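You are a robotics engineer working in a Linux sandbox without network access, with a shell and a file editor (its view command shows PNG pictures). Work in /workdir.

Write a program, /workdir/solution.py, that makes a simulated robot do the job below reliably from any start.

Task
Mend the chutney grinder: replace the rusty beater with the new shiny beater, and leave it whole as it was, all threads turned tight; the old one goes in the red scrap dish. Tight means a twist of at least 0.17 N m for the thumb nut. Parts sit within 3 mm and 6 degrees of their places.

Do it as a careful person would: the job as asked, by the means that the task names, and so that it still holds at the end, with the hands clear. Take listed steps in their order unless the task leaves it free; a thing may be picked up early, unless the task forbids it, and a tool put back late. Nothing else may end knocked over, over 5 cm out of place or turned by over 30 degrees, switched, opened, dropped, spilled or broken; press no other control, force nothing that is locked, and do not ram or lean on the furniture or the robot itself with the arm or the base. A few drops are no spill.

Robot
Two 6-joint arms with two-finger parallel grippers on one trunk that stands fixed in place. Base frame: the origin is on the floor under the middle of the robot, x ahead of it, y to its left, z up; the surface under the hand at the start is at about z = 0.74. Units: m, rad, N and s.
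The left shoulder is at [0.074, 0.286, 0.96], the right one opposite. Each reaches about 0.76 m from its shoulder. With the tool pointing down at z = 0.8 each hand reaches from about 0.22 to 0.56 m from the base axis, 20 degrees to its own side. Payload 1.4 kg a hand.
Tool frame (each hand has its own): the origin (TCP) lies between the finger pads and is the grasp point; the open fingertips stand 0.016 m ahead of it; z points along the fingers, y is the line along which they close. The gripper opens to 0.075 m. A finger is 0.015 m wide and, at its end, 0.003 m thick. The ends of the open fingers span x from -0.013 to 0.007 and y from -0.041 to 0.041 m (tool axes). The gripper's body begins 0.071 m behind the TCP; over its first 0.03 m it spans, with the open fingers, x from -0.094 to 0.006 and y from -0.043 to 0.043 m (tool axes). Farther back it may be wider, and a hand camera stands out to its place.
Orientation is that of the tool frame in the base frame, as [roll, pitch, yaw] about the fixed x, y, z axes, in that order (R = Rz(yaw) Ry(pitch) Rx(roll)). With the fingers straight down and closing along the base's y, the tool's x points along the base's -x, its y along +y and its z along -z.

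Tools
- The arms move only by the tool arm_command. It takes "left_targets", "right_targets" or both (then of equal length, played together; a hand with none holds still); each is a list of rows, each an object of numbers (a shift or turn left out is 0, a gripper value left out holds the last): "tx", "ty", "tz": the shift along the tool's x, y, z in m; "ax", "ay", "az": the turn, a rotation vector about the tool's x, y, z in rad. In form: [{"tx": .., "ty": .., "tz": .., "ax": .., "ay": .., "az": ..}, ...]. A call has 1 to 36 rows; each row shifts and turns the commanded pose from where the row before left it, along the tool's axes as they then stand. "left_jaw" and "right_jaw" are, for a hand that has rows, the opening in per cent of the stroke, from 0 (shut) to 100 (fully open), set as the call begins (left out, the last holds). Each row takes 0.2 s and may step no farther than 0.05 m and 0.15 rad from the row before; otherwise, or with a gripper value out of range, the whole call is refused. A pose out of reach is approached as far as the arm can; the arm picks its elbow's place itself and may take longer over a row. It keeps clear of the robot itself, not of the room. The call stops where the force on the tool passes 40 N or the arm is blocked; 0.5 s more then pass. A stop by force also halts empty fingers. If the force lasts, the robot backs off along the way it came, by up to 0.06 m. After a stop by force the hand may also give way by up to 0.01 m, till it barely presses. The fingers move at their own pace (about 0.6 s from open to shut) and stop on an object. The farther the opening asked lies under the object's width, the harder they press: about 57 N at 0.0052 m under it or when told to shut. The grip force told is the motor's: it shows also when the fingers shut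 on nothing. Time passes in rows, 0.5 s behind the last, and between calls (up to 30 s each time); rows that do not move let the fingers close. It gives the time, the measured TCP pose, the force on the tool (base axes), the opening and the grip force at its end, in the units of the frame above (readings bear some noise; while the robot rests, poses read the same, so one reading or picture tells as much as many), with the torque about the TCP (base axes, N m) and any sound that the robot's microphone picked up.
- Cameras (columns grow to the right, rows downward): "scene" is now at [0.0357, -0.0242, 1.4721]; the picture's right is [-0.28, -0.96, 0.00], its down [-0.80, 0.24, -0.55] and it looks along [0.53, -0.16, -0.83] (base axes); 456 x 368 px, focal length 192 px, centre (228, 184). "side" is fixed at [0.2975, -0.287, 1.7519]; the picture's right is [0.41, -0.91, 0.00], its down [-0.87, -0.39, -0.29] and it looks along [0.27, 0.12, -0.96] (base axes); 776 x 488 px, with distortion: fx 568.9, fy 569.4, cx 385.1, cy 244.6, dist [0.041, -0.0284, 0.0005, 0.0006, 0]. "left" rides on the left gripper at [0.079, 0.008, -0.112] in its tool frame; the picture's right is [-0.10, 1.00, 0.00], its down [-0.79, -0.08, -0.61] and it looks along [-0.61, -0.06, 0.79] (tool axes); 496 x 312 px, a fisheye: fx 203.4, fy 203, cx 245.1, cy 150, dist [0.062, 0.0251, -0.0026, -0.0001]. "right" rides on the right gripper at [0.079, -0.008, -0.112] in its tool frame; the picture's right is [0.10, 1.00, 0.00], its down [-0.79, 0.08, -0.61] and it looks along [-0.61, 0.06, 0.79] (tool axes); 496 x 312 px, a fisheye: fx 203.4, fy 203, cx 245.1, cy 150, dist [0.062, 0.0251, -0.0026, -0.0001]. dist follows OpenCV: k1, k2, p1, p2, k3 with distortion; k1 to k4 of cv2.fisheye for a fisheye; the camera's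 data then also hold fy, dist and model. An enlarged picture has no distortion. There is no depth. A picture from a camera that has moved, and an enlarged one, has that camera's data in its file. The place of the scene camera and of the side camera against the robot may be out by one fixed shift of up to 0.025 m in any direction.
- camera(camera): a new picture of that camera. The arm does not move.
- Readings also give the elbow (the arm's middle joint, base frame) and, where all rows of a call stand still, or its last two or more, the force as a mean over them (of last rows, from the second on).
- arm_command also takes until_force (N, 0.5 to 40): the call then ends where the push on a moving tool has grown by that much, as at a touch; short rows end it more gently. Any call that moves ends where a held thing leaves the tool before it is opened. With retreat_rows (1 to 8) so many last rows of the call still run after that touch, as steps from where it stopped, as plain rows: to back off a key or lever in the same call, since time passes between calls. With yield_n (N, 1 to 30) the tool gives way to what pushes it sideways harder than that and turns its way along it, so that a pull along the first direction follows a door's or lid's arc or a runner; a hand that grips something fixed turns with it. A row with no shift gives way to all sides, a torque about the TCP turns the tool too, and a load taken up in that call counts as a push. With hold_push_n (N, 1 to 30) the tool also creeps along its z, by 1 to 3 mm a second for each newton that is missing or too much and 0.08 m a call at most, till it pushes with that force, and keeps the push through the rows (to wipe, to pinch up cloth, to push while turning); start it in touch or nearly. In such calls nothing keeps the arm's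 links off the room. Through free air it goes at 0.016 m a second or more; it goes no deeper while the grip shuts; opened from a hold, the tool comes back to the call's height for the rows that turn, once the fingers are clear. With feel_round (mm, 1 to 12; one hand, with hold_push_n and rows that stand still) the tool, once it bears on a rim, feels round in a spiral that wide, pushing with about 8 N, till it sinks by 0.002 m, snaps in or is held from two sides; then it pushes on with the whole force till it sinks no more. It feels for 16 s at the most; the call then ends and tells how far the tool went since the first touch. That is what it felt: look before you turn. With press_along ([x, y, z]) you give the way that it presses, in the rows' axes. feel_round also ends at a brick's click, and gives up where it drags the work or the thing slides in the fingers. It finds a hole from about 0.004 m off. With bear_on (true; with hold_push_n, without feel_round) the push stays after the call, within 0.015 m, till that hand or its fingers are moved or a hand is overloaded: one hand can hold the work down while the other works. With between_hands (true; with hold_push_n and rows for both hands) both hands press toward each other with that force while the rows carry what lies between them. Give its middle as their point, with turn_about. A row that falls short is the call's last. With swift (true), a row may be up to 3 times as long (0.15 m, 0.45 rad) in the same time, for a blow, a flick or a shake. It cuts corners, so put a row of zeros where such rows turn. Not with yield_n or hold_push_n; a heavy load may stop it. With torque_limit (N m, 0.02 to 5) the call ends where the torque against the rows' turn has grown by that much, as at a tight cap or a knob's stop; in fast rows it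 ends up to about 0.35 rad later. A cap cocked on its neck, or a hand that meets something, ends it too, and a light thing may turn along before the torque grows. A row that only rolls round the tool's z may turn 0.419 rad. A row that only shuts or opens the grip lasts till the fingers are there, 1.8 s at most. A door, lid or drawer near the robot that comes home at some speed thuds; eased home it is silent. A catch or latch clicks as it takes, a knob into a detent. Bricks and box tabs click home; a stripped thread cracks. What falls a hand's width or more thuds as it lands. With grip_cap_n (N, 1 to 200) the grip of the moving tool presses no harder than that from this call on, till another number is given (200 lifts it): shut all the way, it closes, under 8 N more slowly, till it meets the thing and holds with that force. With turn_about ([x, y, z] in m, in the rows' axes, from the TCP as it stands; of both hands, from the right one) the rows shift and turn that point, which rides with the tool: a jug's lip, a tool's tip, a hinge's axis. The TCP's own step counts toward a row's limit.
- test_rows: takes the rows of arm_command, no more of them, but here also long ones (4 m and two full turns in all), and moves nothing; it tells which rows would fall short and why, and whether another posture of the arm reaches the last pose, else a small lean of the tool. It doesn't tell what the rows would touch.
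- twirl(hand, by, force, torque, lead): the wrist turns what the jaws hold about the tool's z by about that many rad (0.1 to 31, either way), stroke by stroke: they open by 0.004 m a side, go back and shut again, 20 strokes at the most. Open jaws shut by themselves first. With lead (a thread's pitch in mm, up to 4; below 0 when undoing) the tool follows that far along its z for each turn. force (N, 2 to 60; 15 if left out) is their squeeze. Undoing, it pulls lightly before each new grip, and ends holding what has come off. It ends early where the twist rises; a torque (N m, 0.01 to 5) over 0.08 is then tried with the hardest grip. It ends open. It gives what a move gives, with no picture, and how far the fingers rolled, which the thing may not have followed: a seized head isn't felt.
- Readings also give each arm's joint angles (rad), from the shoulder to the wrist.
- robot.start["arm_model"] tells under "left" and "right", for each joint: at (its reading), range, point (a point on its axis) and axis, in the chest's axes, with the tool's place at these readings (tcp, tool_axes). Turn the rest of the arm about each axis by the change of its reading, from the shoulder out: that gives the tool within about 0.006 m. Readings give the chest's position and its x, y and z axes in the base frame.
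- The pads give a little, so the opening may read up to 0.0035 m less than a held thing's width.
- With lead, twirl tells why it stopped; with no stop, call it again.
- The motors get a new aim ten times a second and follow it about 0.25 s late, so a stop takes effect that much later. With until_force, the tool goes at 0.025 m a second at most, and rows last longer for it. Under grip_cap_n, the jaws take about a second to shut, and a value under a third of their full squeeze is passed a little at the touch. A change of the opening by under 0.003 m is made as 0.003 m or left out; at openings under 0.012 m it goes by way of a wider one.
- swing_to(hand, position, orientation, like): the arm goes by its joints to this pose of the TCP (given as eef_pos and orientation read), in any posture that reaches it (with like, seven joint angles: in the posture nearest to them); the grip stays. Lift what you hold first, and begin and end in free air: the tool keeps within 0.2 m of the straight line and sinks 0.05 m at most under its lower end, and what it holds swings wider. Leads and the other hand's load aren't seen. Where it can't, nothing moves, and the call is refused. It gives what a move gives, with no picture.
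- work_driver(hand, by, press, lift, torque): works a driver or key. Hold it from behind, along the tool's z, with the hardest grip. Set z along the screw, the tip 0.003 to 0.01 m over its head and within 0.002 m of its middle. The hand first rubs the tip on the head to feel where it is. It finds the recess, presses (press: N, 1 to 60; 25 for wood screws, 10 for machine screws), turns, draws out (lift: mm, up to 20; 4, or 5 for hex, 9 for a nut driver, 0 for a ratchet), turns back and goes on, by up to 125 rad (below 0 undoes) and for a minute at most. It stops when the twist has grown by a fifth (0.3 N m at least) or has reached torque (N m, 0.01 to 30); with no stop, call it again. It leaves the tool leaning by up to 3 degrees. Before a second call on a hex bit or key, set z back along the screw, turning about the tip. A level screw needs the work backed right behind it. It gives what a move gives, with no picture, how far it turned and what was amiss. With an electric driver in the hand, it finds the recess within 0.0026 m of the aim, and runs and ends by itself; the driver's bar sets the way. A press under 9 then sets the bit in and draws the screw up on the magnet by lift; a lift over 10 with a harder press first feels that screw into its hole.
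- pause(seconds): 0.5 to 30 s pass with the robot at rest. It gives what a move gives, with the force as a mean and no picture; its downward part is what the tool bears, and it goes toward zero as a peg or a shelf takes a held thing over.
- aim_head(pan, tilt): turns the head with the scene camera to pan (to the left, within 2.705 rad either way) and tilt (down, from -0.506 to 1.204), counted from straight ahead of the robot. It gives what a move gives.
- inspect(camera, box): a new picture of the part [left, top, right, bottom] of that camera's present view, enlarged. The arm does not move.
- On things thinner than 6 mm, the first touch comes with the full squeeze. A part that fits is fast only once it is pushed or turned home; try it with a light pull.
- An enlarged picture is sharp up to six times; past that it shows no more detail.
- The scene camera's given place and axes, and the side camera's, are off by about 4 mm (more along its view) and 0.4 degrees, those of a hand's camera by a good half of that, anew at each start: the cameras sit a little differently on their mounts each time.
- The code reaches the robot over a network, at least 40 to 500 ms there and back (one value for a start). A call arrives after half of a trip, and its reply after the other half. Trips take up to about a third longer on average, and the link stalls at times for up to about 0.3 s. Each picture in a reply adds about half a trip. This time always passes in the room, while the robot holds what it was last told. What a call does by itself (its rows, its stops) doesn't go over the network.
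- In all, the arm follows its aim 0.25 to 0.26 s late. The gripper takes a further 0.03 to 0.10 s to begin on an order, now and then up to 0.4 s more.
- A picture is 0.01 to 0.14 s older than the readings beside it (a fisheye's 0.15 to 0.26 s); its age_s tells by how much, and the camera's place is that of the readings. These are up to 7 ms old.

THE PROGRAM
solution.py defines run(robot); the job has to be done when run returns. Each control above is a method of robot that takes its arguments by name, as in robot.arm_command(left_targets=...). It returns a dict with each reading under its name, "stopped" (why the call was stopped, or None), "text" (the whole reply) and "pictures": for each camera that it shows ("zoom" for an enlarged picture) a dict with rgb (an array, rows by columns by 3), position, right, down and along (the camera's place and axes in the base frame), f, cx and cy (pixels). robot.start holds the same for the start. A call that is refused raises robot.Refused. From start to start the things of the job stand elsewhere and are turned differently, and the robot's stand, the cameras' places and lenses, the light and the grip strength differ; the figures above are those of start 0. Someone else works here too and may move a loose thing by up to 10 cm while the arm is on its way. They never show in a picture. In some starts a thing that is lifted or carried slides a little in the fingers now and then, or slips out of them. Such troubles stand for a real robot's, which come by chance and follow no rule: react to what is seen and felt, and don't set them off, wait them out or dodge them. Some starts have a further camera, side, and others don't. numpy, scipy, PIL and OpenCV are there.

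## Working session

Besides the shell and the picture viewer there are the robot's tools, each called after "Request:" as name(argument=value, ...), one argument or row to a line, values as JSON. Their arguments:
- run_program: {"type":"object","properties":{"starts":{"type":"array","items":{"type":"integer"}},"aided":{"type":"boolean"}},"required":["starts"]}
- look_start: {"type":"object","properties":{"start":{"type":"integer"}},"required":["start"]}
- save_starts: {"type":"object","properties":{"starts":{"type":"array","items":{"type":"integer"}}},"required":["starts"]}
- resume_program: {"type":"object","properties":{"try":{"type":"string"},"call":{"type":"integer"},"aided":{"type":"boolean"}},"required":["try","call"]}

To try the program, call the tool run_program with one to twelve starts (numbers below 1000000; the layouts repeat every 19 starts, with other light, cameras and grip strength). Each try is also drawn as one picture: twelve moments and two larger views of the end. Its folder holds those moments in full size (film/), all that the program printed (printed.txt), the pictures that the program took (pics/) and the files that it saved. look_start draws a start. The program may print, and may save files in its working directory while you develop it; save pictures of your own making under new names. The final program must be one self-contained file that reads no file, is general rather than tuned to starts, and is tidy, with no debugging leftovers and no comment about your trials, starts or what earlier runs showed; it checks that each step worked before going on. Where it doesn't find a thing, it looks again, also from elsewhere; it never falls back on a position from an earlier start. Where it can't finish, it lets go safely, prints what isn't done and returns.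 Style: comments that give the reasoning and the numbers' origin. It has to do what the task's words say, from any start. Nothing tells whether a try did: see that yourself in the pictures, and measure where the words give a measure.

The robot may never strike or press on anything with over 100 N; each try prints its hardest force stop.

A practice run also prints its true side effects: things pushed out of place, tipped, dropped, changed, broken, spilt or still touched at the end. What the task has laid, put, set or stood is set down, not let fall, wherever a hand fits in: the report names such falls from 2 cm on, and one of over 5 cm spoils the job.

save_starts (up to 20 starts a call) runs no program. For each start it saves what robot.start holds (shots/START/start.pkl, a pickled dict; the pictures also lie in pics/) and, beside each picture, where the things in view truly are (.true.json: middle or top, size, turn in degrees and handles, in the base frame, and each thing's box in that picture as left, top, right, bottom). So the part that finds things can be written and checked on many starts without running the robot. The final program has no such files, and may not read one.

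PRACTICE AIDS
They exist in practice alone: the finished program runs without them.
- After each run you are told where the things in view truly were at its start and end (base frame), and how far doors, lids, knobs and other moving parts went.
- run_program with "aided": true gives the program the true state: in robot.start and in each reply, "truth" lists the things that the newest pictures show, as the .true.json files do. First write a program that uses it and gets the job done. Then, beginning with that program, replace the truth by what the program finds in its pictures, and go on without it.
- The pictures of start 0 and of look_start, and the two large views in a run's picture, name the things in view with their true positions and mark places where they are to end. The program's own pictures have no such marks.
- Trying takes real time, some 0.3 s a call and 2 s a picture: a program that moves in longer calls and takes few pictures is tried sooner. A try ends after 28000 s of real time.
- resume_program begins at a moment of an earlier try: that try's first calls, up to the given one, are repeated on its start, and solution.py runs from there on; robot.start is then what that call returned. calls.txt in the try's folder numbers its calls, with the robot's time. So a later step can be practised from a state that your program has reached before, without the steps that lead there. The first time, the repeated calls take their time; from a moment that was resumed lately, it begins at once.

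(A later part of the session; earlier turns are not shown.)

Request:
run_program(
  starts=[0,1,2,3,4,5,6,7,8,9,10,11],
  aided=true,
)

```text
start 0: the program ran to its end; ended at 662 s after 314 calls; force stops 0; side effects: chutney jar is still touched; picture: runs/056_start0/film.png
truly, at the start (base frame, m): chutney jar middle [0.44, -0.092, 0.795], turned -46.0 degrees; shiny beater middle [0.64, -0.272, 0.749], turned -55.0 degrees; sealing collar middle [0.423, -0.076, 0.813], turned -46.0 degrees; thumb nut middle [0.423, -0.076, 0.827], turned -46.0 degrees; chutney jar lid middle [0.435, -0.088, 0.864], turned -46.0 degrees; rusty beater middle [0.423, -0.076, 0.799], turned -46.0 degrees; scrap dish top [0.666, -0.438, 0.744], turned 180.0 degrees; filter lid middle [0.373, 0.162, 0.753], turned -90.0 degrees; brass tray middle [0.448, -0.433, 0.748], turned -90.0 degrees; filter pot middle [0.473, 0.157, 0.775], turned -90.0 degrees; pressing disc middle [0.378, 0.262, 0.769], turned -90.0 degrees; pierced cup middle [0.473, 0.262, 0.773], turned -90.0 degrees
truly, at the end (base frame, m): chutney jar middle [0.397, -0.069, 0.795], turned 135.0 degrees; shiny beater middle [0.49, -0.376, 0.753], turned -101.0 degrees; thumb nut middle [0.364, -0.367, 0.753], turned -117.0 degrees; chutney jar lid middle [0.42, -0.482, 0.764], turned -155.0 degrees; rusty beater middle [0.666, -0.44, 0.753], turned 75.0 degrees; scrap dish top [0.666, -0.438, 0.744], turned 180.0 degrees; red scrap dish middle [0.666, -0.438, 0.751], turned 180.0 degrees; filter lid middle [0.373, 0.162, 0.753], turned -90.0 degrees; brass tray middle [0.448, -0.433, 0.748], turned -90.0 degrees; filter pot middle [0.473, 0.157, 0.775], turned -90.0 degrees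; pressing disc middle [0.378, 0.262, 0.769], turned -90.0 degrees; pierced cup middle [0.473, 0.262, 0.773], turned -90.0 degrees; leaflet middle [0.833, -0.182, 0.889], turned -93.0 degrees; napkin middle [0.682, 0.213, 0.758], its own corners [[0.601, 0.254, 0.741], [0.656, 0.16, 0.741], [0.808, 0.176, 0.741], [0.658, 0.264, 0.747]], 20% lying open
truly, parts that move: red gift box right inner wall turns from 90 (shut) to 0 (open) degrees: 0 at the start, 0 to 0 on the way, 0 at the end; red gift box right front ear turns from 90 (shut) to 0 (open) degrees: -0 at the start, -0 to -0 on the way, -0 at the end; red gift box right wall top turns from 90 (shut) to 0 (open) degrees: 0 at the start, 0 to 0 on the way, 0 at the end; red gift box right outer wall turns from 90 (shut) to 0 (open) degrees: -0 at the start, -0 to -0 on the way, -0 at the end; red gift box right back ear turns from 90 (shut) to 0 (open) degrees: 0 at the start, 0 to 0 on the way, 0 at the end; red gift box front wall turns from 90 (shut) to 0 (open) degrees: 0 at the start, 0 to 0 on the way, 0 at the end
done

start 1: the program ran to its end; ended at 727 s after 345 calls; force stops 0; side effects: chutney jar is still touched; picture: runs/056_start1/film.png
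truly, at the start (base frame, m): chutney jar middle [0.365, -0.115, 0.795], turned -127.0 degrees; shiny beater middle [0.643, -0.143, 0.749], turned 112.0 degrees; sealing collar middle [0.379, -0.097, 0.813], turned -127.0 degrees; thumb nut middle [0.379, -0.097, 0.827], turned -127.0 degrees; chutney jar lid middle [0.369, -0.11, 0.864], turned -127.0 degrees; rusty beater middle [0.379, -0.097, 0.799], turned -127.0 degrees; scrap dish top [0.798, -0.351, 0.744], turned -158.0 degrees; filter lid middle [0.373, 0.212, 0.753], turned -90.0 degrees; brass tray middle [0.448, -0.383, 0.748], turned -90.0 degrees; filter pot middle [0.473, 0.207, 0.775], turned -90.0 degrees; pressing disc middle [0.378, 0.312, 0.769], turned -90.0 degrees; pierced cup middle [0.473, 0.312, 0.773], turned -90.0 degrees
truly, at the end (base frame, m): chutney jar middle [0.4, -0.078, 0.796], turned 135.0 degrees; shiny beater middle [0.488, -0.326, 0.753], turned 87.0 degrees; thumb nut middle [0.363, -0.317, 0.753], turned -26.0 degrees; chutney jar lid middle [0.432, -0.426, 0.764], turned 179.0 degrees; rusty beater middle [0.795, -0.35, 0.753], turned 83.0 degrees; scrap dish top [0.798, -0.351, 0.744], turned -158.0 degrees; red scrap dish middle [0.798, -0.351, 0.751], turned -158.0 degrees; filter lid middle [0.373, 0.212, 0.753], turned -90.0 degrees; filter pot middle [0.473, 0.207, 0.775], turned -90.0 degrees; leaflet middle [0.811, -0.04, 0.889], turned -91.0 degrees; brass tray middle [0.448, -0.383, 0.748], turned -90.0 degrees; pressing disc middle [0.378, 0.312, 0.769], turned -90.0 degrees; pierced cup middle [0.473, 0.312, 0.773], turned -90.0 degrees; napkin middle [0.682, 0.263, 0.758], its own corners [[0.601, 0.304, 0.741], [0.656, 0.21, 0.741], [0.808, 0.226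, 0.741], [0.658, 0.314, 0.747]], 20% lying open
truly, parts that move: red gift box right inner wall turns from 90 (shut) to 0 (open) degrees: 0 at the start, 0 to 0 on the way, 0 at the end; red gift box right wall top turns from 90 (shut) to 0 (open) degrees: 0 at the start, 0 to 0 on the way, 0 at the end; red gift box right front ear turns from 90 (shut) to 0 (open) degrees: -0 at the start, -0 to -0 on the way, -0 at the end; red gift box right outer wall turns from 90 (shut) to 0 (open) degrees: -0 at the start, -0 to -0 on the way, -0 at the end
done

start 2: the program ran to its end; ended at 951 s after 478 calls; force stops 0; side effects: none; picture: runs/056_start2/film.png
truly, at the start (base frame, m): chutney jar middle [0.485, 0.068, 0.795], turned -97.0 degrees; shiny beater middle [0.628, 0.016, 0.749], turned -153.0 degrees; thumb nut middle [0.488, 0.091, 0.827], turned -97.0 degrees; chutney jar lid middle [0.486, 0.074, 0.864], turned -97.0 degrees; rusty beater middle [0.488, 0.091, 0.799], turned -97.0 degrees; scrap dish top [0.772, -0.342, 0.744], turned -100.0 degrees; filter lid middle [0.423, 0.262, 0.753], turned -90.0 degrees; filter pot middle [0.523, 0.257, 0.775], turned -90.0 degrees; pressing disc middle [0.428, 0.362, 0.769], turned -90.0 degrees; pierced cup middle [0.523, 0.362, 0.773], turned -90.0 degrees; brass tray middle [0.498, -0.333, 0.748], turned -90.0 degrees
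truly, at the end (base frame, m): chutney jar middle [0.447, -0.071, 0.795], turned 138.0 degrees; shiny beater middle [0.465, -0.086, 0.799], turned -28.0 degrees; sealing collar middle [0.465, -0.086, 0.813], turned 53.0 degrees; thumb nut middle [0.411, -0.263, 0.756], turned -175.0 degrees; chutney jar lid middle [0.469, -0.352, 0.764], turned 154.0 degrees; rusty beater middle [0.772, -0.341, 0.753], turned 92.0 degrees; scrap dish top [0.772, -0.343, 0.744], turned -100.0 degrees; pressing disc middle [0.428, 0.362, 0.769], turned -90.0 degrees; filter lid middle [0.423, 0.262, 0.753], turned -90.0 degrees; brass tray middle [0.498, -0.333, 0.748], turned -90.0 degrees; pierced cup middle [0.523, 0.362, 0.773], turned -90.0 degrees; filter pot middle [0.523, 0.257, 0.775], turned -90.0 degrees; red gift box right inner wall middle [0.493, 0.568, 0.741], turned to 0.0 degrees (shut 90.0, open 0.0); red gift box right wall top middle [0.493, 0.605, 0.741], turned to 0.0 degrees (shut 90.0, open 0.0); red gift box right front ear middle [0.404, 0.655, 0.741], turned to -0.0 degrees (shut 90.0, open 0.0)
truly, parts that move: red gift box right inner wall turns from 90 (shut) to 0 (open) degrees: 0 at the start, 0 to 0 on the way, 0 at the end; red gift box right wall top turns from 90 (shut) to 0 (open) degrees: 0 at the start, 0 to 0 on the way, 0 at the end; red gift box right outer wall turns from 90 (shut) to 0 (open) degrees: -0 at the start, -0 to -0 on the way, -0 at the end; red gift box right front ear turns from 90 (shut) to 0 (open) degrees: -0 at the start, -0 to -0 on the way, -0 at the end
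failed at screw on the thumb nut _tumbled(part, around) for around in places[:2] + places):
               ~~~~~~~~~~~~~~~~~~^^^^^^^^^^^^^^
  File "solution.py", line 2437, in _capped
    if self.looks > 9: raise RuntimeError('too many looks')
                       ^^^^^^^^^^^^^^^^^^^^^^^^^^^^^^^^^^^^
RuntimeError: too many looks

start 3: the program ran to its end; ended at 877 s after 424 calls; force stops 0; side effects: chutney jar is still touched; picture: runs/056_start3/film.png
truly, at the start (base frame, m): chutney jar middle [0.502, 0.072, 0.795], turned -72.0 degrees; shiny beater middle [0.59, -0.095, 0.749], turned -92.0 degrees; thumb nut middle [0.495, 0.094, 0.827], turned -72.0 degrees; chutney jar lid middle [0.5, 0.078, 0.864], turned -72.0 degrees; rusty beater middle [0.495, 0.094, 0.799], turned -72.0 degrees; scrap dish top [0.733, -0.332, 0.744], turned 17.0 degrees; pressing disc middle [0.378, 0.362, 0.769], turned -90.0 degrees; pierced cup middle [0.473, 0.362, 0.773], turned -90.0 degrees; red gift box right front ear middle [0.354, 0.655, 0.741], turned to -0.0 degrees (shut 90.0, open 0.0); red gift box right inner wall middle [0.443, 0.568, 0.741], turned to 0.0 degrees (shut 90.0, open 0.0); brass tray middle [0.448, -0.333, 0.748], turned -90.0 degrees; filter lid middle [0.373, 0.262, 0.753], turned -90.0 degrees; red gift box right wall top middle [0.443, 0.605, 0.741], turned to 0.0 degrees (shut 90.0, open 0.0); red gift box right outer wall middle [0.443, 0.642, 0.741], turned to -0.0 degrees (shut 90.0, open 0.0); filter pot middle [0.473, 0.257, 0.775], turned -90.0 degrees; red gift box front wall middle [0.353, 0.765, 0.741], turned to 0.0 degrees (shut 90.0, open 0.0)
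truly, at the end (base frame, m): chutney jar middle [0.399, -0.072, 0.796], turned 134.0 degrees; shiny beater middle [0.493, -0.277, 0.753], turned -88.0 degrees; sealing collar middle [0.409, -0.265, 0.749], turned 88.0 degrees; thumb nut middle [0.365, -0.266, 0.753], turned 173.0 degrees; chutney jar lid middle [0.418, -0.354, 0.764], turned 153.0 degrees; rusty beater middle [0.734, -0.33, 0.753], turned 86.0 degrees; scrap dish top [0.733, -0.332, 0.744], turned 17.0 degrees; red scrap dish middle [0.733, -0.332, 0.751], turned 17.0 degrees; brass tray middle [0.448, -0.333, 0.748], turned -90.0 degrees; filter lid middle [0.373, 0.262, 0.753], turned -90.0 degrees; filter pot middle [0.473, 0.257, 0.775], turned -90.0 degrees; leaflet middle [0.82, 0.023, 0.889], turned -95.0 degrees; pressing disc middle [0.378, 0.362, 0.769], turned -90.0 degrees; pierced cup middle [0.473, 0.362, 0.773], turned -90.0 degrees
truly, parts that move: red gift box right front ear turns from 90 (shut) to 0 (open) degrees: -0 at the start, -0 to -0 on the way, -0 at the end; red gift box right inner wall turns from 90 (shut) to 0 (open) degrees: 0 at the start, 0 to 0 on the way, 0 at the end; red gift box right wall top turns from 90 (shut) to 0 (open) degrees: 0 at the start, 0 to 0 on the way, 0 at the end; red gift box right outer wall turns from 90 (shut) to 0 (open) degrees: -0 at the start, -0 to -0 on the way, -0 at the end; red gift box front wall turns from 90 (shut) to 0 (open) degrees: 0 at the start, 0 to 0 on the way, 0 at the end
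done

start 4: the program ran to its end; ended at 1135 s after 583 calls; force stops 0; side effects: none; picture: runs/056_start4/film.png
truly, at the start (base frame, m): chutney jar middle [0.486, 0.043, 0.795], turned -110.0 degrees; shiny beater middle [0.602, -0.151, 0.749], turned 86.0 degrees; thumb nut middle [0.494, 0.064, 0.827], turned -110.0 degrees; chutney jar lid middle [0.488, 0.048, 0.864], turned -110.0 degrees; rusty beater middle [0.494, 0.064, 0.799], turned -110.0 degrees; scrap dish top [0.714, -0.282, 0.744], turned 40.0 degrees; pressing disc middle [0.328, 0.362, 0.769], turned -90.0 degrees; pierced cup middle [0.423, 0.362, 0.773], turned -90.0 degrees; red gift box right inner wall middle [0.393, 0.568, 0.741], turned to 0.0 degrees (shut 90.0, open 0.0); filter lid middle [0.323, 0.262, 0.753], turned -90.0 degrees; red gift box right wall top middle [0.393, 0.605, 0.741], turned to 0.0 degrees (shut 90.0, open 0.0); red gift box right front ear middle [0.304, 0.655, 0.741], turned to -0.0 degrees (shut 90.0, open 0.0); brass tray middle [0.398, -0.333, 0.748], turned -90.0 degrees; filter pot middle [0.423, 0.257, 0.775], turned -90.0 degrees; red gift box right outer wall middle [0.393, 0.642, 0.741], turned to -0.0 degrees (shut 90.0, open 0.0); red gift box right back ear middle [0.482, 0.655, 0.741], turned to 0.0 degrees (shut 90.0, open 0.0)
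truly, at the end (base frame, m): chutney jar middle [0.396, -0.068, 0.795], turned 135.0 degrees; shiny beater middle [0.412, -0.084, 0.799], turned 137.0 degrees; sealing collar middle [0.413, -0.084, 0.813], turned 116.0 degrees; thumb nut middle [0.314, -0.267, 0.753], turned 149.0 degrees; chutney jar lid middle [0.382, -0.373, 0.764], turned 167.0 degrees; rusty beater middle [0.715, -0.28, 0.753], turned 92.0 degrees; scrap dish top [0.714, -0.282, 0.744], turned 40.0 degrees; pressing disc middle [0.328, 0.362, 0.769], turned -90.0 degrees; filter lid middle [0.323, 0.262, 0.753], turned -90.0 degrees; pierced cup middle [0.423, 0.362, 0.773], turned -90.0 degrees; filter pot middle [0.423, 0.257, 0.775], turned -90.0 degrees; brass tray middle [0.398, -0.333, 0.748], turned -90.0 degrees; red gift box right inner wall middle [0.393, 0.568, 0.741], turned to 0.0 degrees (shut 90.0, open 0.0); red gift box right wall top middle [0.393, 0.605, 0.741], turned to 0.0 degrees (shut 90.0, open 0.0); red gift box right front ear middle [0.304, 0.655, 0.741], turned to -0.0 degrees (shut 90.0, open 0.0); napkin middle [0.632, 0.313, 0.758], its own corners [[0.551, 0.354, 0.741], [0.606, 0.26, 0.741], [0.758, 0.276, 0.741], [0.608, 0.364, 0.747]], 20% lying open
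truly, parts that move: red gift box right inner wall turns from 90 (shut) to 0 (open) degrees: 0 at the start, 0 to 0 on the way, 0 at the end; red gift box right wall top turns from 90 (shut) to 0 (open) degrees: 0 at the start, 0 to 0 on the way, 0 at the end; red gift box right front ear turns from 90 (shut) to 0 (open) degrees: -0 at the start, -0 to -0 on the way, -0 at the end; red gift box right outer wall turns from 90 (shut) to 0 (open) degrees: -0 at the start, -0 to -0 on the way, -0 at the end; red gift box right back ear turns from 90 (shut) to 0 (open) degrees: 0 at the start, 0 to 0 on the way, 0 at the end
failed at screw on the thumb nut _tumbled(part, around) for around in places[:2] + places):
               ~~~~~~~~~~~~~~~~~~^^^^^^^^^^^^^^
  File "solution.py", line 2437, in _capped
    if self.looks > 9: raise RuntimeError('too many looks')
                       ^^^^^^^^^^^^^^^^^^^^^^^^^^^^^^^^^^^^
RuntimeError: too many looks

start 5: the program ran to its end; ended at 938 s after 443 calls; force stops 0; side effects: none; picture: runs/056_start5/film.png
truly, at the start (base frame, m): chutney jar middle [0.395, -0.019, 0.795], turned -72.0 degrees; shiny beater middle [0.578, -0.137, 0.749], turned -78.0 degrees; sealing collar middle [0.388, 0.003, 0.813], turned -72.0 degrees; thumb nut middle [0.388, 0.003, 0.827], turned -72.0 degrees; chutney jar lid middle [0.393, -0.013, 0.864], turned -72.0 degrees; rusty beater middle [0.388, 0.003, 0.799], turned -72.0 degrees; scrap dish top [0.612, -0.295, 0.744], turned -92.0 degrees; brass tray middle [0.398, -0.333, 0.748], turned -90.0 degrees; filter lid middle [0.323, 0.262, 0.753], turned -90.0 degrees; filter pot middle [0.423, 0.257, 0.775], turned -90.0 degrees; pressing disc middle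 [0.328, 0.362, 0.769], turned -90.0 degrees; pierced cup middle [0.423, 0.362, 0.773], turned -90.0 degrees; red scrap dish middle [0.612, -0.295, 0.751], turned -92.0 degrees
truly, at the end (base frame, m): chutney jar middle [0.399, -0.066, 0.795], turned 133.0 degrees; shiny beater middle [0.439, -0.276, 0.753], turned -89.0 degrees; sealing collar middle [0.414, -0.083, 0.813], turned 142.0 degrees; thumb nut middle [0.433, -0.111, 0.798], turned -164.0 degrees; chutney jar lid middle [0.38, -0.371, 0.764], turned 165.0 degrees; rusty beater middle [0.414, -0.082, 0.799], turned 152.0 degrees; scrap dish top [0.612, -0.295, 0.744], turned -92.0 degrees; pressing disc middle [0.328, 0.362, 0.769], turned -90.0 degrees; filter lid middle [0.323, 0.262, 0.753], turned -90.0 degrees; filter pot middle [0.423, 0.257, 0.775], turned -90.0 degrees; pierced cup middle [0.423, 0.362, 0.773], turned -90.0 degrees; brass tray middle [0.398, -0.333, 0.748], turned -90.0 degrees; red gift box right inner wall middle [0.393, 0.568, 0.741], turned to 0.0 degrees (shut 90.0, open 0.0); red gift box right wall top middle [0.393, 0.605, 0.741], turned to 0.0 degrees (shut 90.0, open 0.0); red scrap dish middle [0.612, -0.295, 0.751], turned -92.0 degrees; red gift box right front ear middle [0.304, 0.655, 0.741], turned to -0.0 degrees (shut 90.0, open 0.0)
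truly, parts that move: red gift box right inner wall turns from 90 (shut) to 0 (open) degrees: 0 at the start, 0 to 0 on the way, 0 at the end; red gift box right wall top turns from 90 (shut) to 0 (open) degrees: 0 at the start, 0 to 0 on the way, 0 at the end; red gift box right front ear turns from 90 (shut) to 0 (open) degrees: -0 at the start, -0 to -0 on the way, -0 at the end; red gift box right outer wall turns from 90 (shut) to 0 (open) degrees: -0 at the start, -0 to -0 on the way, -0 at the end
failed at take off the thumb nut _tumbled(part, around) for around in places[:2] + places):
               ~~~~~~~~~~~~~~~~~~^^^^^^^^^^^^^^
  File "solution.py", line 2437, in _capped
    if self.looks > 9: raise RuntimeError('too many looks')
                       ^^^^^^^^^^^^^^^^^^^^^^^^^^^^^^^^^^^^
RuntimeError: too many looks

start 6: the program ran to its end; ended at 659 s after 344 calls; force stops 0; side effects: chutney jar is still touched; picture: runs/056_start6/film.png
truly, at the start (base frame, m): chutney jar middle [0.409, -0.047, 0.795], turned -72.0 degrees; shiny beater middle [0.629, -0.151, 0.749], turned -149.0 degrees; thumb nut middle [0.402, -0.025, 0.827], turned -72.0 degrees; chutney jar lid middle [0.407, -0.041, 0.864], turned -72.0 degrees; rusty beater middle [0.402, -0.025, 0.799], turned -72.0 degrees; scrap dish top [0.712, -0.321, 0.744], turned 12.0 degrees; pressing disc middle [0.378, 0.362, 0.769], turned -90.0 degrees; pierced cup middle [0.473, 0.362, 0.773], turned -90.0 degrees; filter lid middle [0.373, 0.262, 0.753], turned -90.0 degrees; red gift box right inner wall middle [0.443, 0.568, 0.741], turned to 0.0 degrees (shut 90.0, open 0.0); filter pot middle [0.473, 0.257, 0.775], turned -90.0 degrees; red gift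 box right wall top middle [0.443, 0.605, 0.741], turned to 0.0 degrees (shut 90.0, open 0.0); red gift box right front ear middle [0.354, 0.655, 0.741], turned to -0.0 degrees (shut 90.0, open 0.0); brass tray middle [0.448, -0.333, 0.748], turned -90.0 degrees; red gift box right outer wall middle [0.443, 0.642, 0.741], turned to -0.0 degrees (shut 90.0, open 0.0); red gift box right back ear middle [0.532, 0.655, 0.741], turned to 0.0 degrees (shut 90.0, open 0.0)
truly, at the end (base frame, m): chutney jar middle [0.401, -0.068, 0.796], turned 135.0 degrees; shiny beater middle [0.491, -0.274, 0.753], turned -159.0 degrees; sealing collar middle [0.41, -0.263, 0.749], turned 34.0 degrees; thumb nut middle [0.368, -0.265, 0.753], turned 169.0 degrees; chutney jar lid middle [0.419, -0.353, 0.764], turned 153.0 degrees; rusty beater middle [0.712, -0.319, 0.753], turned 89.0 degrees; scrap dish top [0.712, -0.321, 0.744], turned 12.0 degrees; red scrap dish middle [0.712, -0.321, 0.751], turned 12.0 degrees; brass tray middle [0.448, -0.333, 0.748], turned -90.0 degrees; filter lid middle [0.373, 0.262, 0.753], turned -90.0 degrees; filter pot middle [0.473, 0.257, 0.775], turned -90.0 degrees; leaflet middle [0.817, 0.013, 0.889], turned -82.0 degrees; pressing disc middle [0.378, 0.362, 0.769], turned -90.0 degrees; pierced cup middle [0.473, 0.362, 0.773], turned -90.0 degrees
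truly, parts that move: red gift box right inner wall turns from 90 (shut) to 0 (open) degrees: 0 at the start, 0 to 0 on the way, 0 at the end; red gift box right wall top turns from 90 (shut) to 0 (open) degrees: 0 at the start, 0 to 0 on the way, 0 at the end; red gift box right front ear turns from 90 (shut) to 0 (open) degrees: -0 at the start, -0 to -0 on the way, -0 at the end; red gift box right outer wall turns from 90 (shut) to 0 (open) degrees: -0 at the start, -0 to -0 on the way, -0 at the end; red gift box right back ear turns from 90 (shut) to 0 (open) degrees: 0 at the start, 0 to 0 on the way, 0 at the end
done

start 7: the program ran to its end; ended at 1015 s after 421 calls; force stops 0; side effects: none; picture: runs/056_start7/film.png
truly, at the start (base frame, m): chutney jar middle [0.436, 0.049, 0.795], turned -81.0 degrees; shiny beater middle [0.624, -0.203, 0.749], turned 135.0 degrees; sealing collar middle [0.433, 0.072, 0.813], turned -81.0 degrees; thumb nut middle [0.433, 0.072, 0.827], turned -81.0 degrees; chutney jar lid middle [0.435, 0.055, 0.864], turned -81.0 degrees; rusty beater middle [0.433, 0.072, 0.799], turned -81.0 degrees; scrap dish top [0.683, -0.388, 0.744], turned -86.0 degrees; pressing disc middle [0.328, 0.362, 0.769], turned -90.0 degrees; pierced cup middle [0.423, 0.362, 0.773], turned -90.0 degrees; red gift box right inner wall middle [0.393, 0.568, 0.741], turned to 0.0 degrees (shut 90.0, open 0.0); filter lid middle [0.323, 0.262, 0.753], turned -90.0 degrees; red gift box right wall top middle [0.393, 0.605, 0.741], turned to 0.0 degrees (shut 90.0, open 0.0); red gift box right front ear middle [0.304, 0.655, 0.741], turned to -0.0 degrees (shut 90.0, open 0.0); filter pot middle [0.423, 0.257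, 0.775], turned -90.0 degrees; brass tray middle [0.398, -0.333, 0.748], turned -90.0 degrees; red gift box right outer wall middle [0.393, 0.642, 0.741], turned to -0.0 degrees (shut 90.0, open 0.0)
truly, at the end (base frame, m): chutney jar middle [0.401, -0.076, 0.795], turned 134.0 degrees; shiny beater middle [0.437, -0.275, 0.753], turned 95.0 degrees; sealing collar middle [0.418, -0.092, 0.813], turned 121.0 degrees; thumb nut middle [0.408, -0.125, 0.798], turned 153.0 degrees; chutney jar lid middle [0.369, -0.354, 0.764], turned 152.0 degrees; rusty beater middle [0.417, -0.093, 0.799], turned 121.0 degrees; scrap dish top [0.683, -0.388, 0.744], turned -86.0 degrees; pressing disc middle [0.328, 0.362, 0.769], turned -90.0 degrees; filter lid middle [0.323, 0.262, 0.753], turned -90.0 degrees; filter pot middle [0.423, 0.257, 0.775], turned -90.0 degrees; pierced cup middle [0.423, 0.362, 0.773], turned -90.0 degrees; brass tray middle [0.398, -0.333, 0.748], turned -90.0 degrees; red gift box right inner wall middle [0.393, 0.568, 0.741], turned to 0.0 degrees (shut 90.0, open 0.0); red gift box right wall top middle [0.393, 0.605, 0.741], turned to 0.0 degrees (shut 90.0, open 0.0); red gift box right front ear middle [0.304, 0.655, 0.741], turned to -0.0 degrees (shut 90.0, open 0.0); napkin middle [0.632, 0.313, 0.758], its own corners [[0.551, 0.354, 0.741], [0.606, 0.26, 0.741], [0.758, 0.276, 0.741], [0.608, 0.364, 0.747]], 20% lying open
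truly, parts that move: red gift box right inner wall turns from 90 (shut) to 0 (open) degrees: 0 at the start, 0 to 0 on the way, 0 at the end; red gift box right wall top turns from 90 (shut) to 0 (open) degrees: 0 at the start, 0 to 0 on the way, 0 at the end; red gift box right front ear turns from 90 (shut) to 0 (open) degrees: -0 at the start, -0 to -0 on the way, -0 at the end; red gift box right outer wall turns from 90 (shut) to 0 (open) degrees: -0 at the start, -0 to -0 on the way, -0 at the end
failed at take off the thumb nut _tumbled(part, around) for around in places[:2] + places):
               ~~~~~~~~~~~~~~~~~~^^^^^^^^^^^^^^
  File "solution.py", line 2437, in _capped
    if self.looks > 9: raise RuntimeError('too many looks')
                       ^^^^^^^^^^^^^^^^^^^^^^^^^^^^^^^^^^^^
RuntimeError: too many looks

start 8: the program ran to its end; ended at 1053 s after 496 calls; force stops 0; side effects: none; picture: runs/056_start8/film.png
truly, at the start (base frame, m): chutney jar middle [0.377, -0.038, 0.795], turned -83.0 degrees; shiny beater middle [0.583, -0.154, 0.749], turned -32.0 degrees; sealing collar middle [0.374, -0.015, 0.813], turned -83.0 degrees; thumb nut middle [0.374, -0.015, 0.827], turned -83.0 degrees; chutney jar lid middle [0.376, -0.032, 0.864], turned -83.0 degrees; rusty beater middle [0.374, -0.015, 0.799], turned -83.0 degrees; scrap dish top [0.643, -0.34, 0.744], turned 139.0 degrees; brass tray middle [0.398, -0.333, 0.748], turned -90.0 degrees; filter lid middle [0.323, 0.262, 0.753], turned -90.0 degrees; filter pot middle [0.423, 0.257, 0.775], turned -90.0 degrees; pressing disc middle [0.328, 0.362, 0.769], turned -90.0 degrees; pierced cup middle [0.423, 0.362, 0.773], turned -90.0 degrees; red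 scrap dish middle [0.643, -0.34, 0.751], turned 139.0 degrees
truly, at the end (base frame, m): chutney jar middle [0.397, -0.082, 0.795], turned 134.0 degrees; shiny beater middle [0.412, -0.098, 0.799], turned -45.0 degrees; sealing collar middle [0.412, -0.098, 0.813], turned 29.0 degrees; thumb nut middle [0.315, -0.262, 0.753], turned 173.0 degrees; chutney jar lid middle [0.368, -0.353, 0.764], turned 152.0 degrees; rusty beater middle [0.651, -0.338, 0.753], turned 92.0 degrees; scrap dish top [0.646, -0.34, 0.744], turned 139.0 degrees; pressing disc middle [0.328, 0.362, 0.769], turned -90.0 degrees; filter lid middle [0.323, 0.262, 0.753], turned -90.0 degrees; filter pot middle [0.423, 0.257, 0.775], turned -90.0 degrees; pierced cup middle [0.423, 0.362, 0.773], turned -90.0 degrees; brass tray middle [0.398, -0.333, 0.748], turned -90.0 degrees; red gift box right inner wall middle [0.393, 0.568, 0.741], turned to 0.0 degrees (shut 90.0, open 0.0); red gift box right wall top middle [0.393, 0.605, 0.741], turned to 0.0 degrees (shut 90.0, open 0.0); napkin middle [0.632, 0.313, 0.758], its own corners [[0.551, 0.354, 0.741], [0.606, 0.26, 0.741], [0.758, 0.276, 0.741], [0.608, 0.364, 0.747]], 20% lying open; red gift box right front ear middle [0.304, 0.655, 0.741], turned to -0.0 degrees (shut 90.0, open 0.0)
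truly, parts that move: red gift box right inner wall turns from 90 (shut) to 0 (open) degrees: 0 at the start, 0 to 0 on the way, 0 at the end; red gift box right wall top turns from 90 (shut) to 0 (open) degrees: 0 at the start, 0 to 0 on the way, 0 at the end; red gift box right front ear turns from 90 (shut) to 0 (open) degrees: -0 at the start, -0 to -0 on the way, -0 at the end
failed at screw on the thumb nut _tumbled(part, around) for around in places[:2] + places):
               ~~~~~~~~~~~~~~~~~~^^^^^^^^^^^^^^
  File "solution.py", line 2437, in _capped
    if self.looks > 9: raise RuntimeError('too many looks')
                       ^^^^^^^^^^^^^^^^^^^^^^^^^^^^^^^^^^^^
RuntimeError: too many looks

start 9: the program ran to its end; ended at 1216 s after 617 calls; force stops 0; side effects: chutney jar is still touched; picture: runs/056_start9/film.png
truly, at the start (base frame, m): chutney jar middle [0.411, -0.027, 0.795], turned -22.0 degrees; shiny beater middle [0.643, -0.168, 0.749], turned 109.0 degrees; thumb nut middle [0.39, -0.018, 0.827], turned -22.0 degrees; chutney jar lid middle [0.406, -0.025, 0.864], turned -22.0 degrees; rusty beater middle [0.39, -0.018, 0.799], turned -22.0 degrees; scrap dish top [0.746, -0.33, 0.744], turned -19.0 degrees; pressing disc middle [0.378, 0.362, 0.769], turned -90.0 degrees; pierced cup middle [0.473, 0.362, 0.773], turned -90.0 degrees; filter lid middle [0.373, 0.262, 0.753], turned -90.0 degrees; red gift box right inner wall middle [0.443, 0.568, 0.741], turned to 0.0 degrees (shut 90.0, open 0.0); filter pot middle [0.473, 0.257, 0.775], turned -90.0 degrees; red gift box right front ear middle [0.354, 0.655, 0.741], turned to -0.0 degrees (shut 90.0, open 0.0); red gift box right wall top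 middle [0.443, 0.605, 0.741], turned to 0.0 degrees (shut 90.0, open 0.0); brass tray middle [0.448, -0.333, 0.748], turned -90.0 degrees; red gift box right outer wall middle [0.443, 0.642, 0.741], turned to -0.0 degrees (shut 90.0, open 0.0); red gift box right back ear middle [0.532, 0.655, 0.741], turned to 0.0 degrees (shut 90.0, open 0.0)
truly, at the end (base frame, m): chutney jar middle [0.4, -0.077, 0.795], turned 135.0 degrees; shiny beater middle [0.417, -0.094, 0.799], turned 135.0 degrees; sealing collar middle [0.417, -0.094, 0.813], turned -155.0 degrees; thumb nut middle [0.417, -0.094, 0.827], turned -57.0 degrees; chutney jar lid middle [0.418, -0.353, 0.764], turned 154.0 degrees; rusty beater middle [0.751, -0.328, 0.753], turned 85.0 degrees; scrap dish top [0.747, -0.33, 0.744], turned -19.0 degrees; brass tray middle [0.448, -0.333, 0.748], turned -90.0 degrees; filter lid middle [0.373, 0.262, 0.753], turned -90.0 degrees; filter pot middle [0.473, 0.257, 0.775], turned -90.0 degrees; pressing disc middle [0.378, 0.362, 0.769], turned -90.0 degrees; leaflet middle [0.795, 0.025, 0.889], turned -97.0 degrees; pierced cup middle [0.473, 0.362, 0.773], turned -90.0 degrees; red scrap dish middle [0.747, -0.33, 0.751], turned -19.0 degrees
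truly, parts that move: red gift box right inner wall turns from 90 (shut) to 0 (open) degrees: 0 at the start, 0 to 0 on the way, 0 at the end; red gift box right front ear turns from 90 (shut) to 0 (open) degrees: -0 at the start, -0 to -0 on the way, -0 at the end; red gift box right wall top turns from 90 (shut) to 0 (open) degrees: 0 at the start, 0 to 0 on the way, 0 at the end; red gift box right outer wall turns from 90 (shut) to 0 (open) degrees: -0 at the start, -0 to -0 on the way, -0 at the end; red gift box right back ear turns from 90 (shut) to 0 (open) degrees: 0 at the start, 0 to 0 on the way, 0 at the end
done

start 10: the program ran to its end; ended at 841 s after 376 calls; force stops 0; side effects: none; picture: runs/056_start10/film.png
truly, at the start (base frame, m): chutney jar middle [0.413, 0.067, 0.795], turned -123.0 degrees; shiny beater middle [0.646, -0.256, 0.749], turned -96.0 degrees; sealing collar middle [0.425, 0.086, 0.813], turned -123.0 degrees; thumb nut middle [0.425, 0.086, 0.827], turned -123.0 degrees; chutney jar lid middle [0.416, 0.072, 0.864], turned -123.0 degrees; rusty beater middle [0.425, 0.086, 0.799], turned -123.0 degrees; scrap dish top [0.684, -0.372, 0.744], turned -79.0 degrees; filter lid middle [0.323, 0.262, 0.753], turned -90.0 degrees; filter pot middle [0.423, 0.257, 0.775], turned -90.0 degrees; brass tray middle [0.398, -0.333, 0.748], turned -90.0 degrees; pressing disc middle [0.328, 0.362, 0.769], turned -90.0 degrees; pierced cup middle [0.423, 0.362, 0.773], turned -90.0 degrees; napkin middle [0.632, 0.313, 0.758], its own corners [[0.551, 0.354, 0.741], [0.606, 0.26, 0.741], [0.758, 0.276, 0.741], [0.608, 0.364, 0.747]], 20% lying open
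truly, at the end (base frame, m): chutney jar middle [0.401, -0.072, 0.795], turned 132.0 degrees; shiny beater middle [0.441, -0.272, 0.753], turned -72.0 degrees; sealing collar middle [0.416, -0.089, 0.813], turned -155.0 degrees; thumb nut middle [0.319, -0.262, 0.753], turned -9.0 degrees; chutney jar lid middle [0.385, -0.376, 0.764], turned 170.0 degrees; rusty beater middle [0.416, -0.089, 0.799], turned 159.0 degrees; scrap dish top [0.684, -0.372, 0.744], turned -79.0 degrees; pressing disc middle [0.328, 0.362, 0.769], turned -90.0 degrees; filter lid middle [0.323, 0.262, 0.753], turned -90.0 degrees; pierced cup middle [0.423, 0.362, 0.773], turned -90.0 degrees; filter pot middle [0.423, 0.257, 0.775], turned -90.0 degrees; brass tray middle [0.398, -0.333, 0.748], turned -90.0 degrees; red gift box right inner wall middle [0.393, 0.568, 0.741], turned to 0.0 degrees (shut 90.0, open 0.0); red gift box right wall top middle [0.393, 0.605, 0.741], turned to 0.0 degrees (shut 90.0, open 0.0); red gift box right front ear middle [0.304, 0.655, 0.741], turned to -0.0 degrees (shut 90.0, open 0.0); napkin middle [0.632, 0.313, 0.758], its own corners [[0.551, 0.354, 0.741], [0.606, 0.26, 0.741], [0.758, 0.276, 0.741], [0.608, 0.364, 0.747]], 20% lying open
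truly, parts that move: red gift box right inner wall turns from 90 (shut) to 0 (open) degrees: 0 at the start, 0 to 0 on the way, 0 at the end; red gift box right wall top turns from 90 (shut) to 0 (open) degrees: 0 at the start, 0 to 0 on the way, 0 at the end; red gift box right front ear turns from 90 (shut) to 0 (open) degrees: -0 at the start, -0 to -0 on the way, -0 at the end
failed at take off the thumb nut _tumbled(part, around) for around in places[:2] + places):
               ~~~~~~~~~~~~~~~~~~^^^^^^^^^^^^^^
  File "solution.py", line 2437, in _capped
    if self.looks > 9: raise RuntimeError('too many looks')
                       ^^^^^^^^^^^^^^^^^^^^^^^^^^^^^^^^^^^^
RuntimeError: too many looks

start 11: the program ran to its end; ended at 684 s after 363 calls; force stops 0; side effects: chutney jar is still touched; picture: runs/056_start11/film.png
truly, at the start (base frame, m): chutney jar middle [0.506, 0.057, 0.795], turned -54.0 degrees; shiny beater middle [0.732, -0.286, 0.749], turned 52.0 degrees; thumb nut middle [0.492, 0.076, 0.827], turned -54.0 degrees; chutney jar lid middle [0.502, 0.062, 0.864], turned -54.0 degrees; rusty beater middle [0.492, 0.076, 0.799], turned -54.0 degrees; scrap dish top [0.6, -0.393, 0.744], turned -96.0 degrees; filter lid middle [0.323, 0.262, 0.753], turned -90.0 degrees; filter pot middle [0.423, 0.257, 0.775], turned -90.0 degrees; brass tray middle [0.398, -0.333, 0.748], turned -90.0 degrees; pressing disc middle [0.328, 0.362, 0.769], turned -90.0 degrees; pierced cup middle [0.423, 0.362, 0.773], turned -90.0 degrees; leaflet middle [0.714, 0.01, 0.889], turned -89.0 degrees
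truly, at the end (base frame, m): chutney jar middle [0.398, -0.067, 0.795], turned 132.0 degrees; shiny beater middle [0.442, -0.276, 0.753], turned 54.0 degrees; sealing collar middle [0.357, -0.268, 0.749], turned 7.0 degrees; thumb nut middle [0.312, -0.267, 0.753], turned 174.0 degrees; chutney jar lid middle [0.38, -0.373, 0.764], turned 167.0 degrees; rusty beater middle [0.602, -0.393, 0.753], turned 86.0 degrees; scrap dish top [0.6, -0.393, 0.744], turned -96.0 degrees; red scrap dish middle [0.6, -0.393, 0.751], turned -96.0 degrees; brass tray middle [0.398, -0.333, 0.748], turned -90.0 degrees; filter lid middle [0.323, 0.262, 0.753], turned -90.0 degrees; filter pot middle [0.423, 0.257, 0.775], turned -90.0 degrees; leaflet middle [0.714, 0.01, 0.889], turned -89.0 degrees; pressing disc middle [0.328, 0.362, 0.769], turned -90.0 degrees; pierced cup middle [0.423, 0.362, 0.773], turned -90.0 degrees; napkin middle [0.632, 0.313, 0.758], its own corners [[0.551, 0.354, 0.741], [0.606, 0.26, 0.741], [0.758, 0.276, 0.741], [0.608, 0.364, 0.747]], 20% lying open
truly, parts that move: red gift box right inner wall turns from 90 (shut) to 0 (open) degrees: 0 at the start, 0 to 0 on the way, 0 at the end; red gift box right wall top turns from 90 (shut) to 0 (open) degrees: 0 at the start, 0 to 0 on the way, 0 at the end; red gift box right front ear turns from 90 (shut) to 0 (open) degrees: -0 at the start, -0 to -0 on the way, -0 at the end
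done
```

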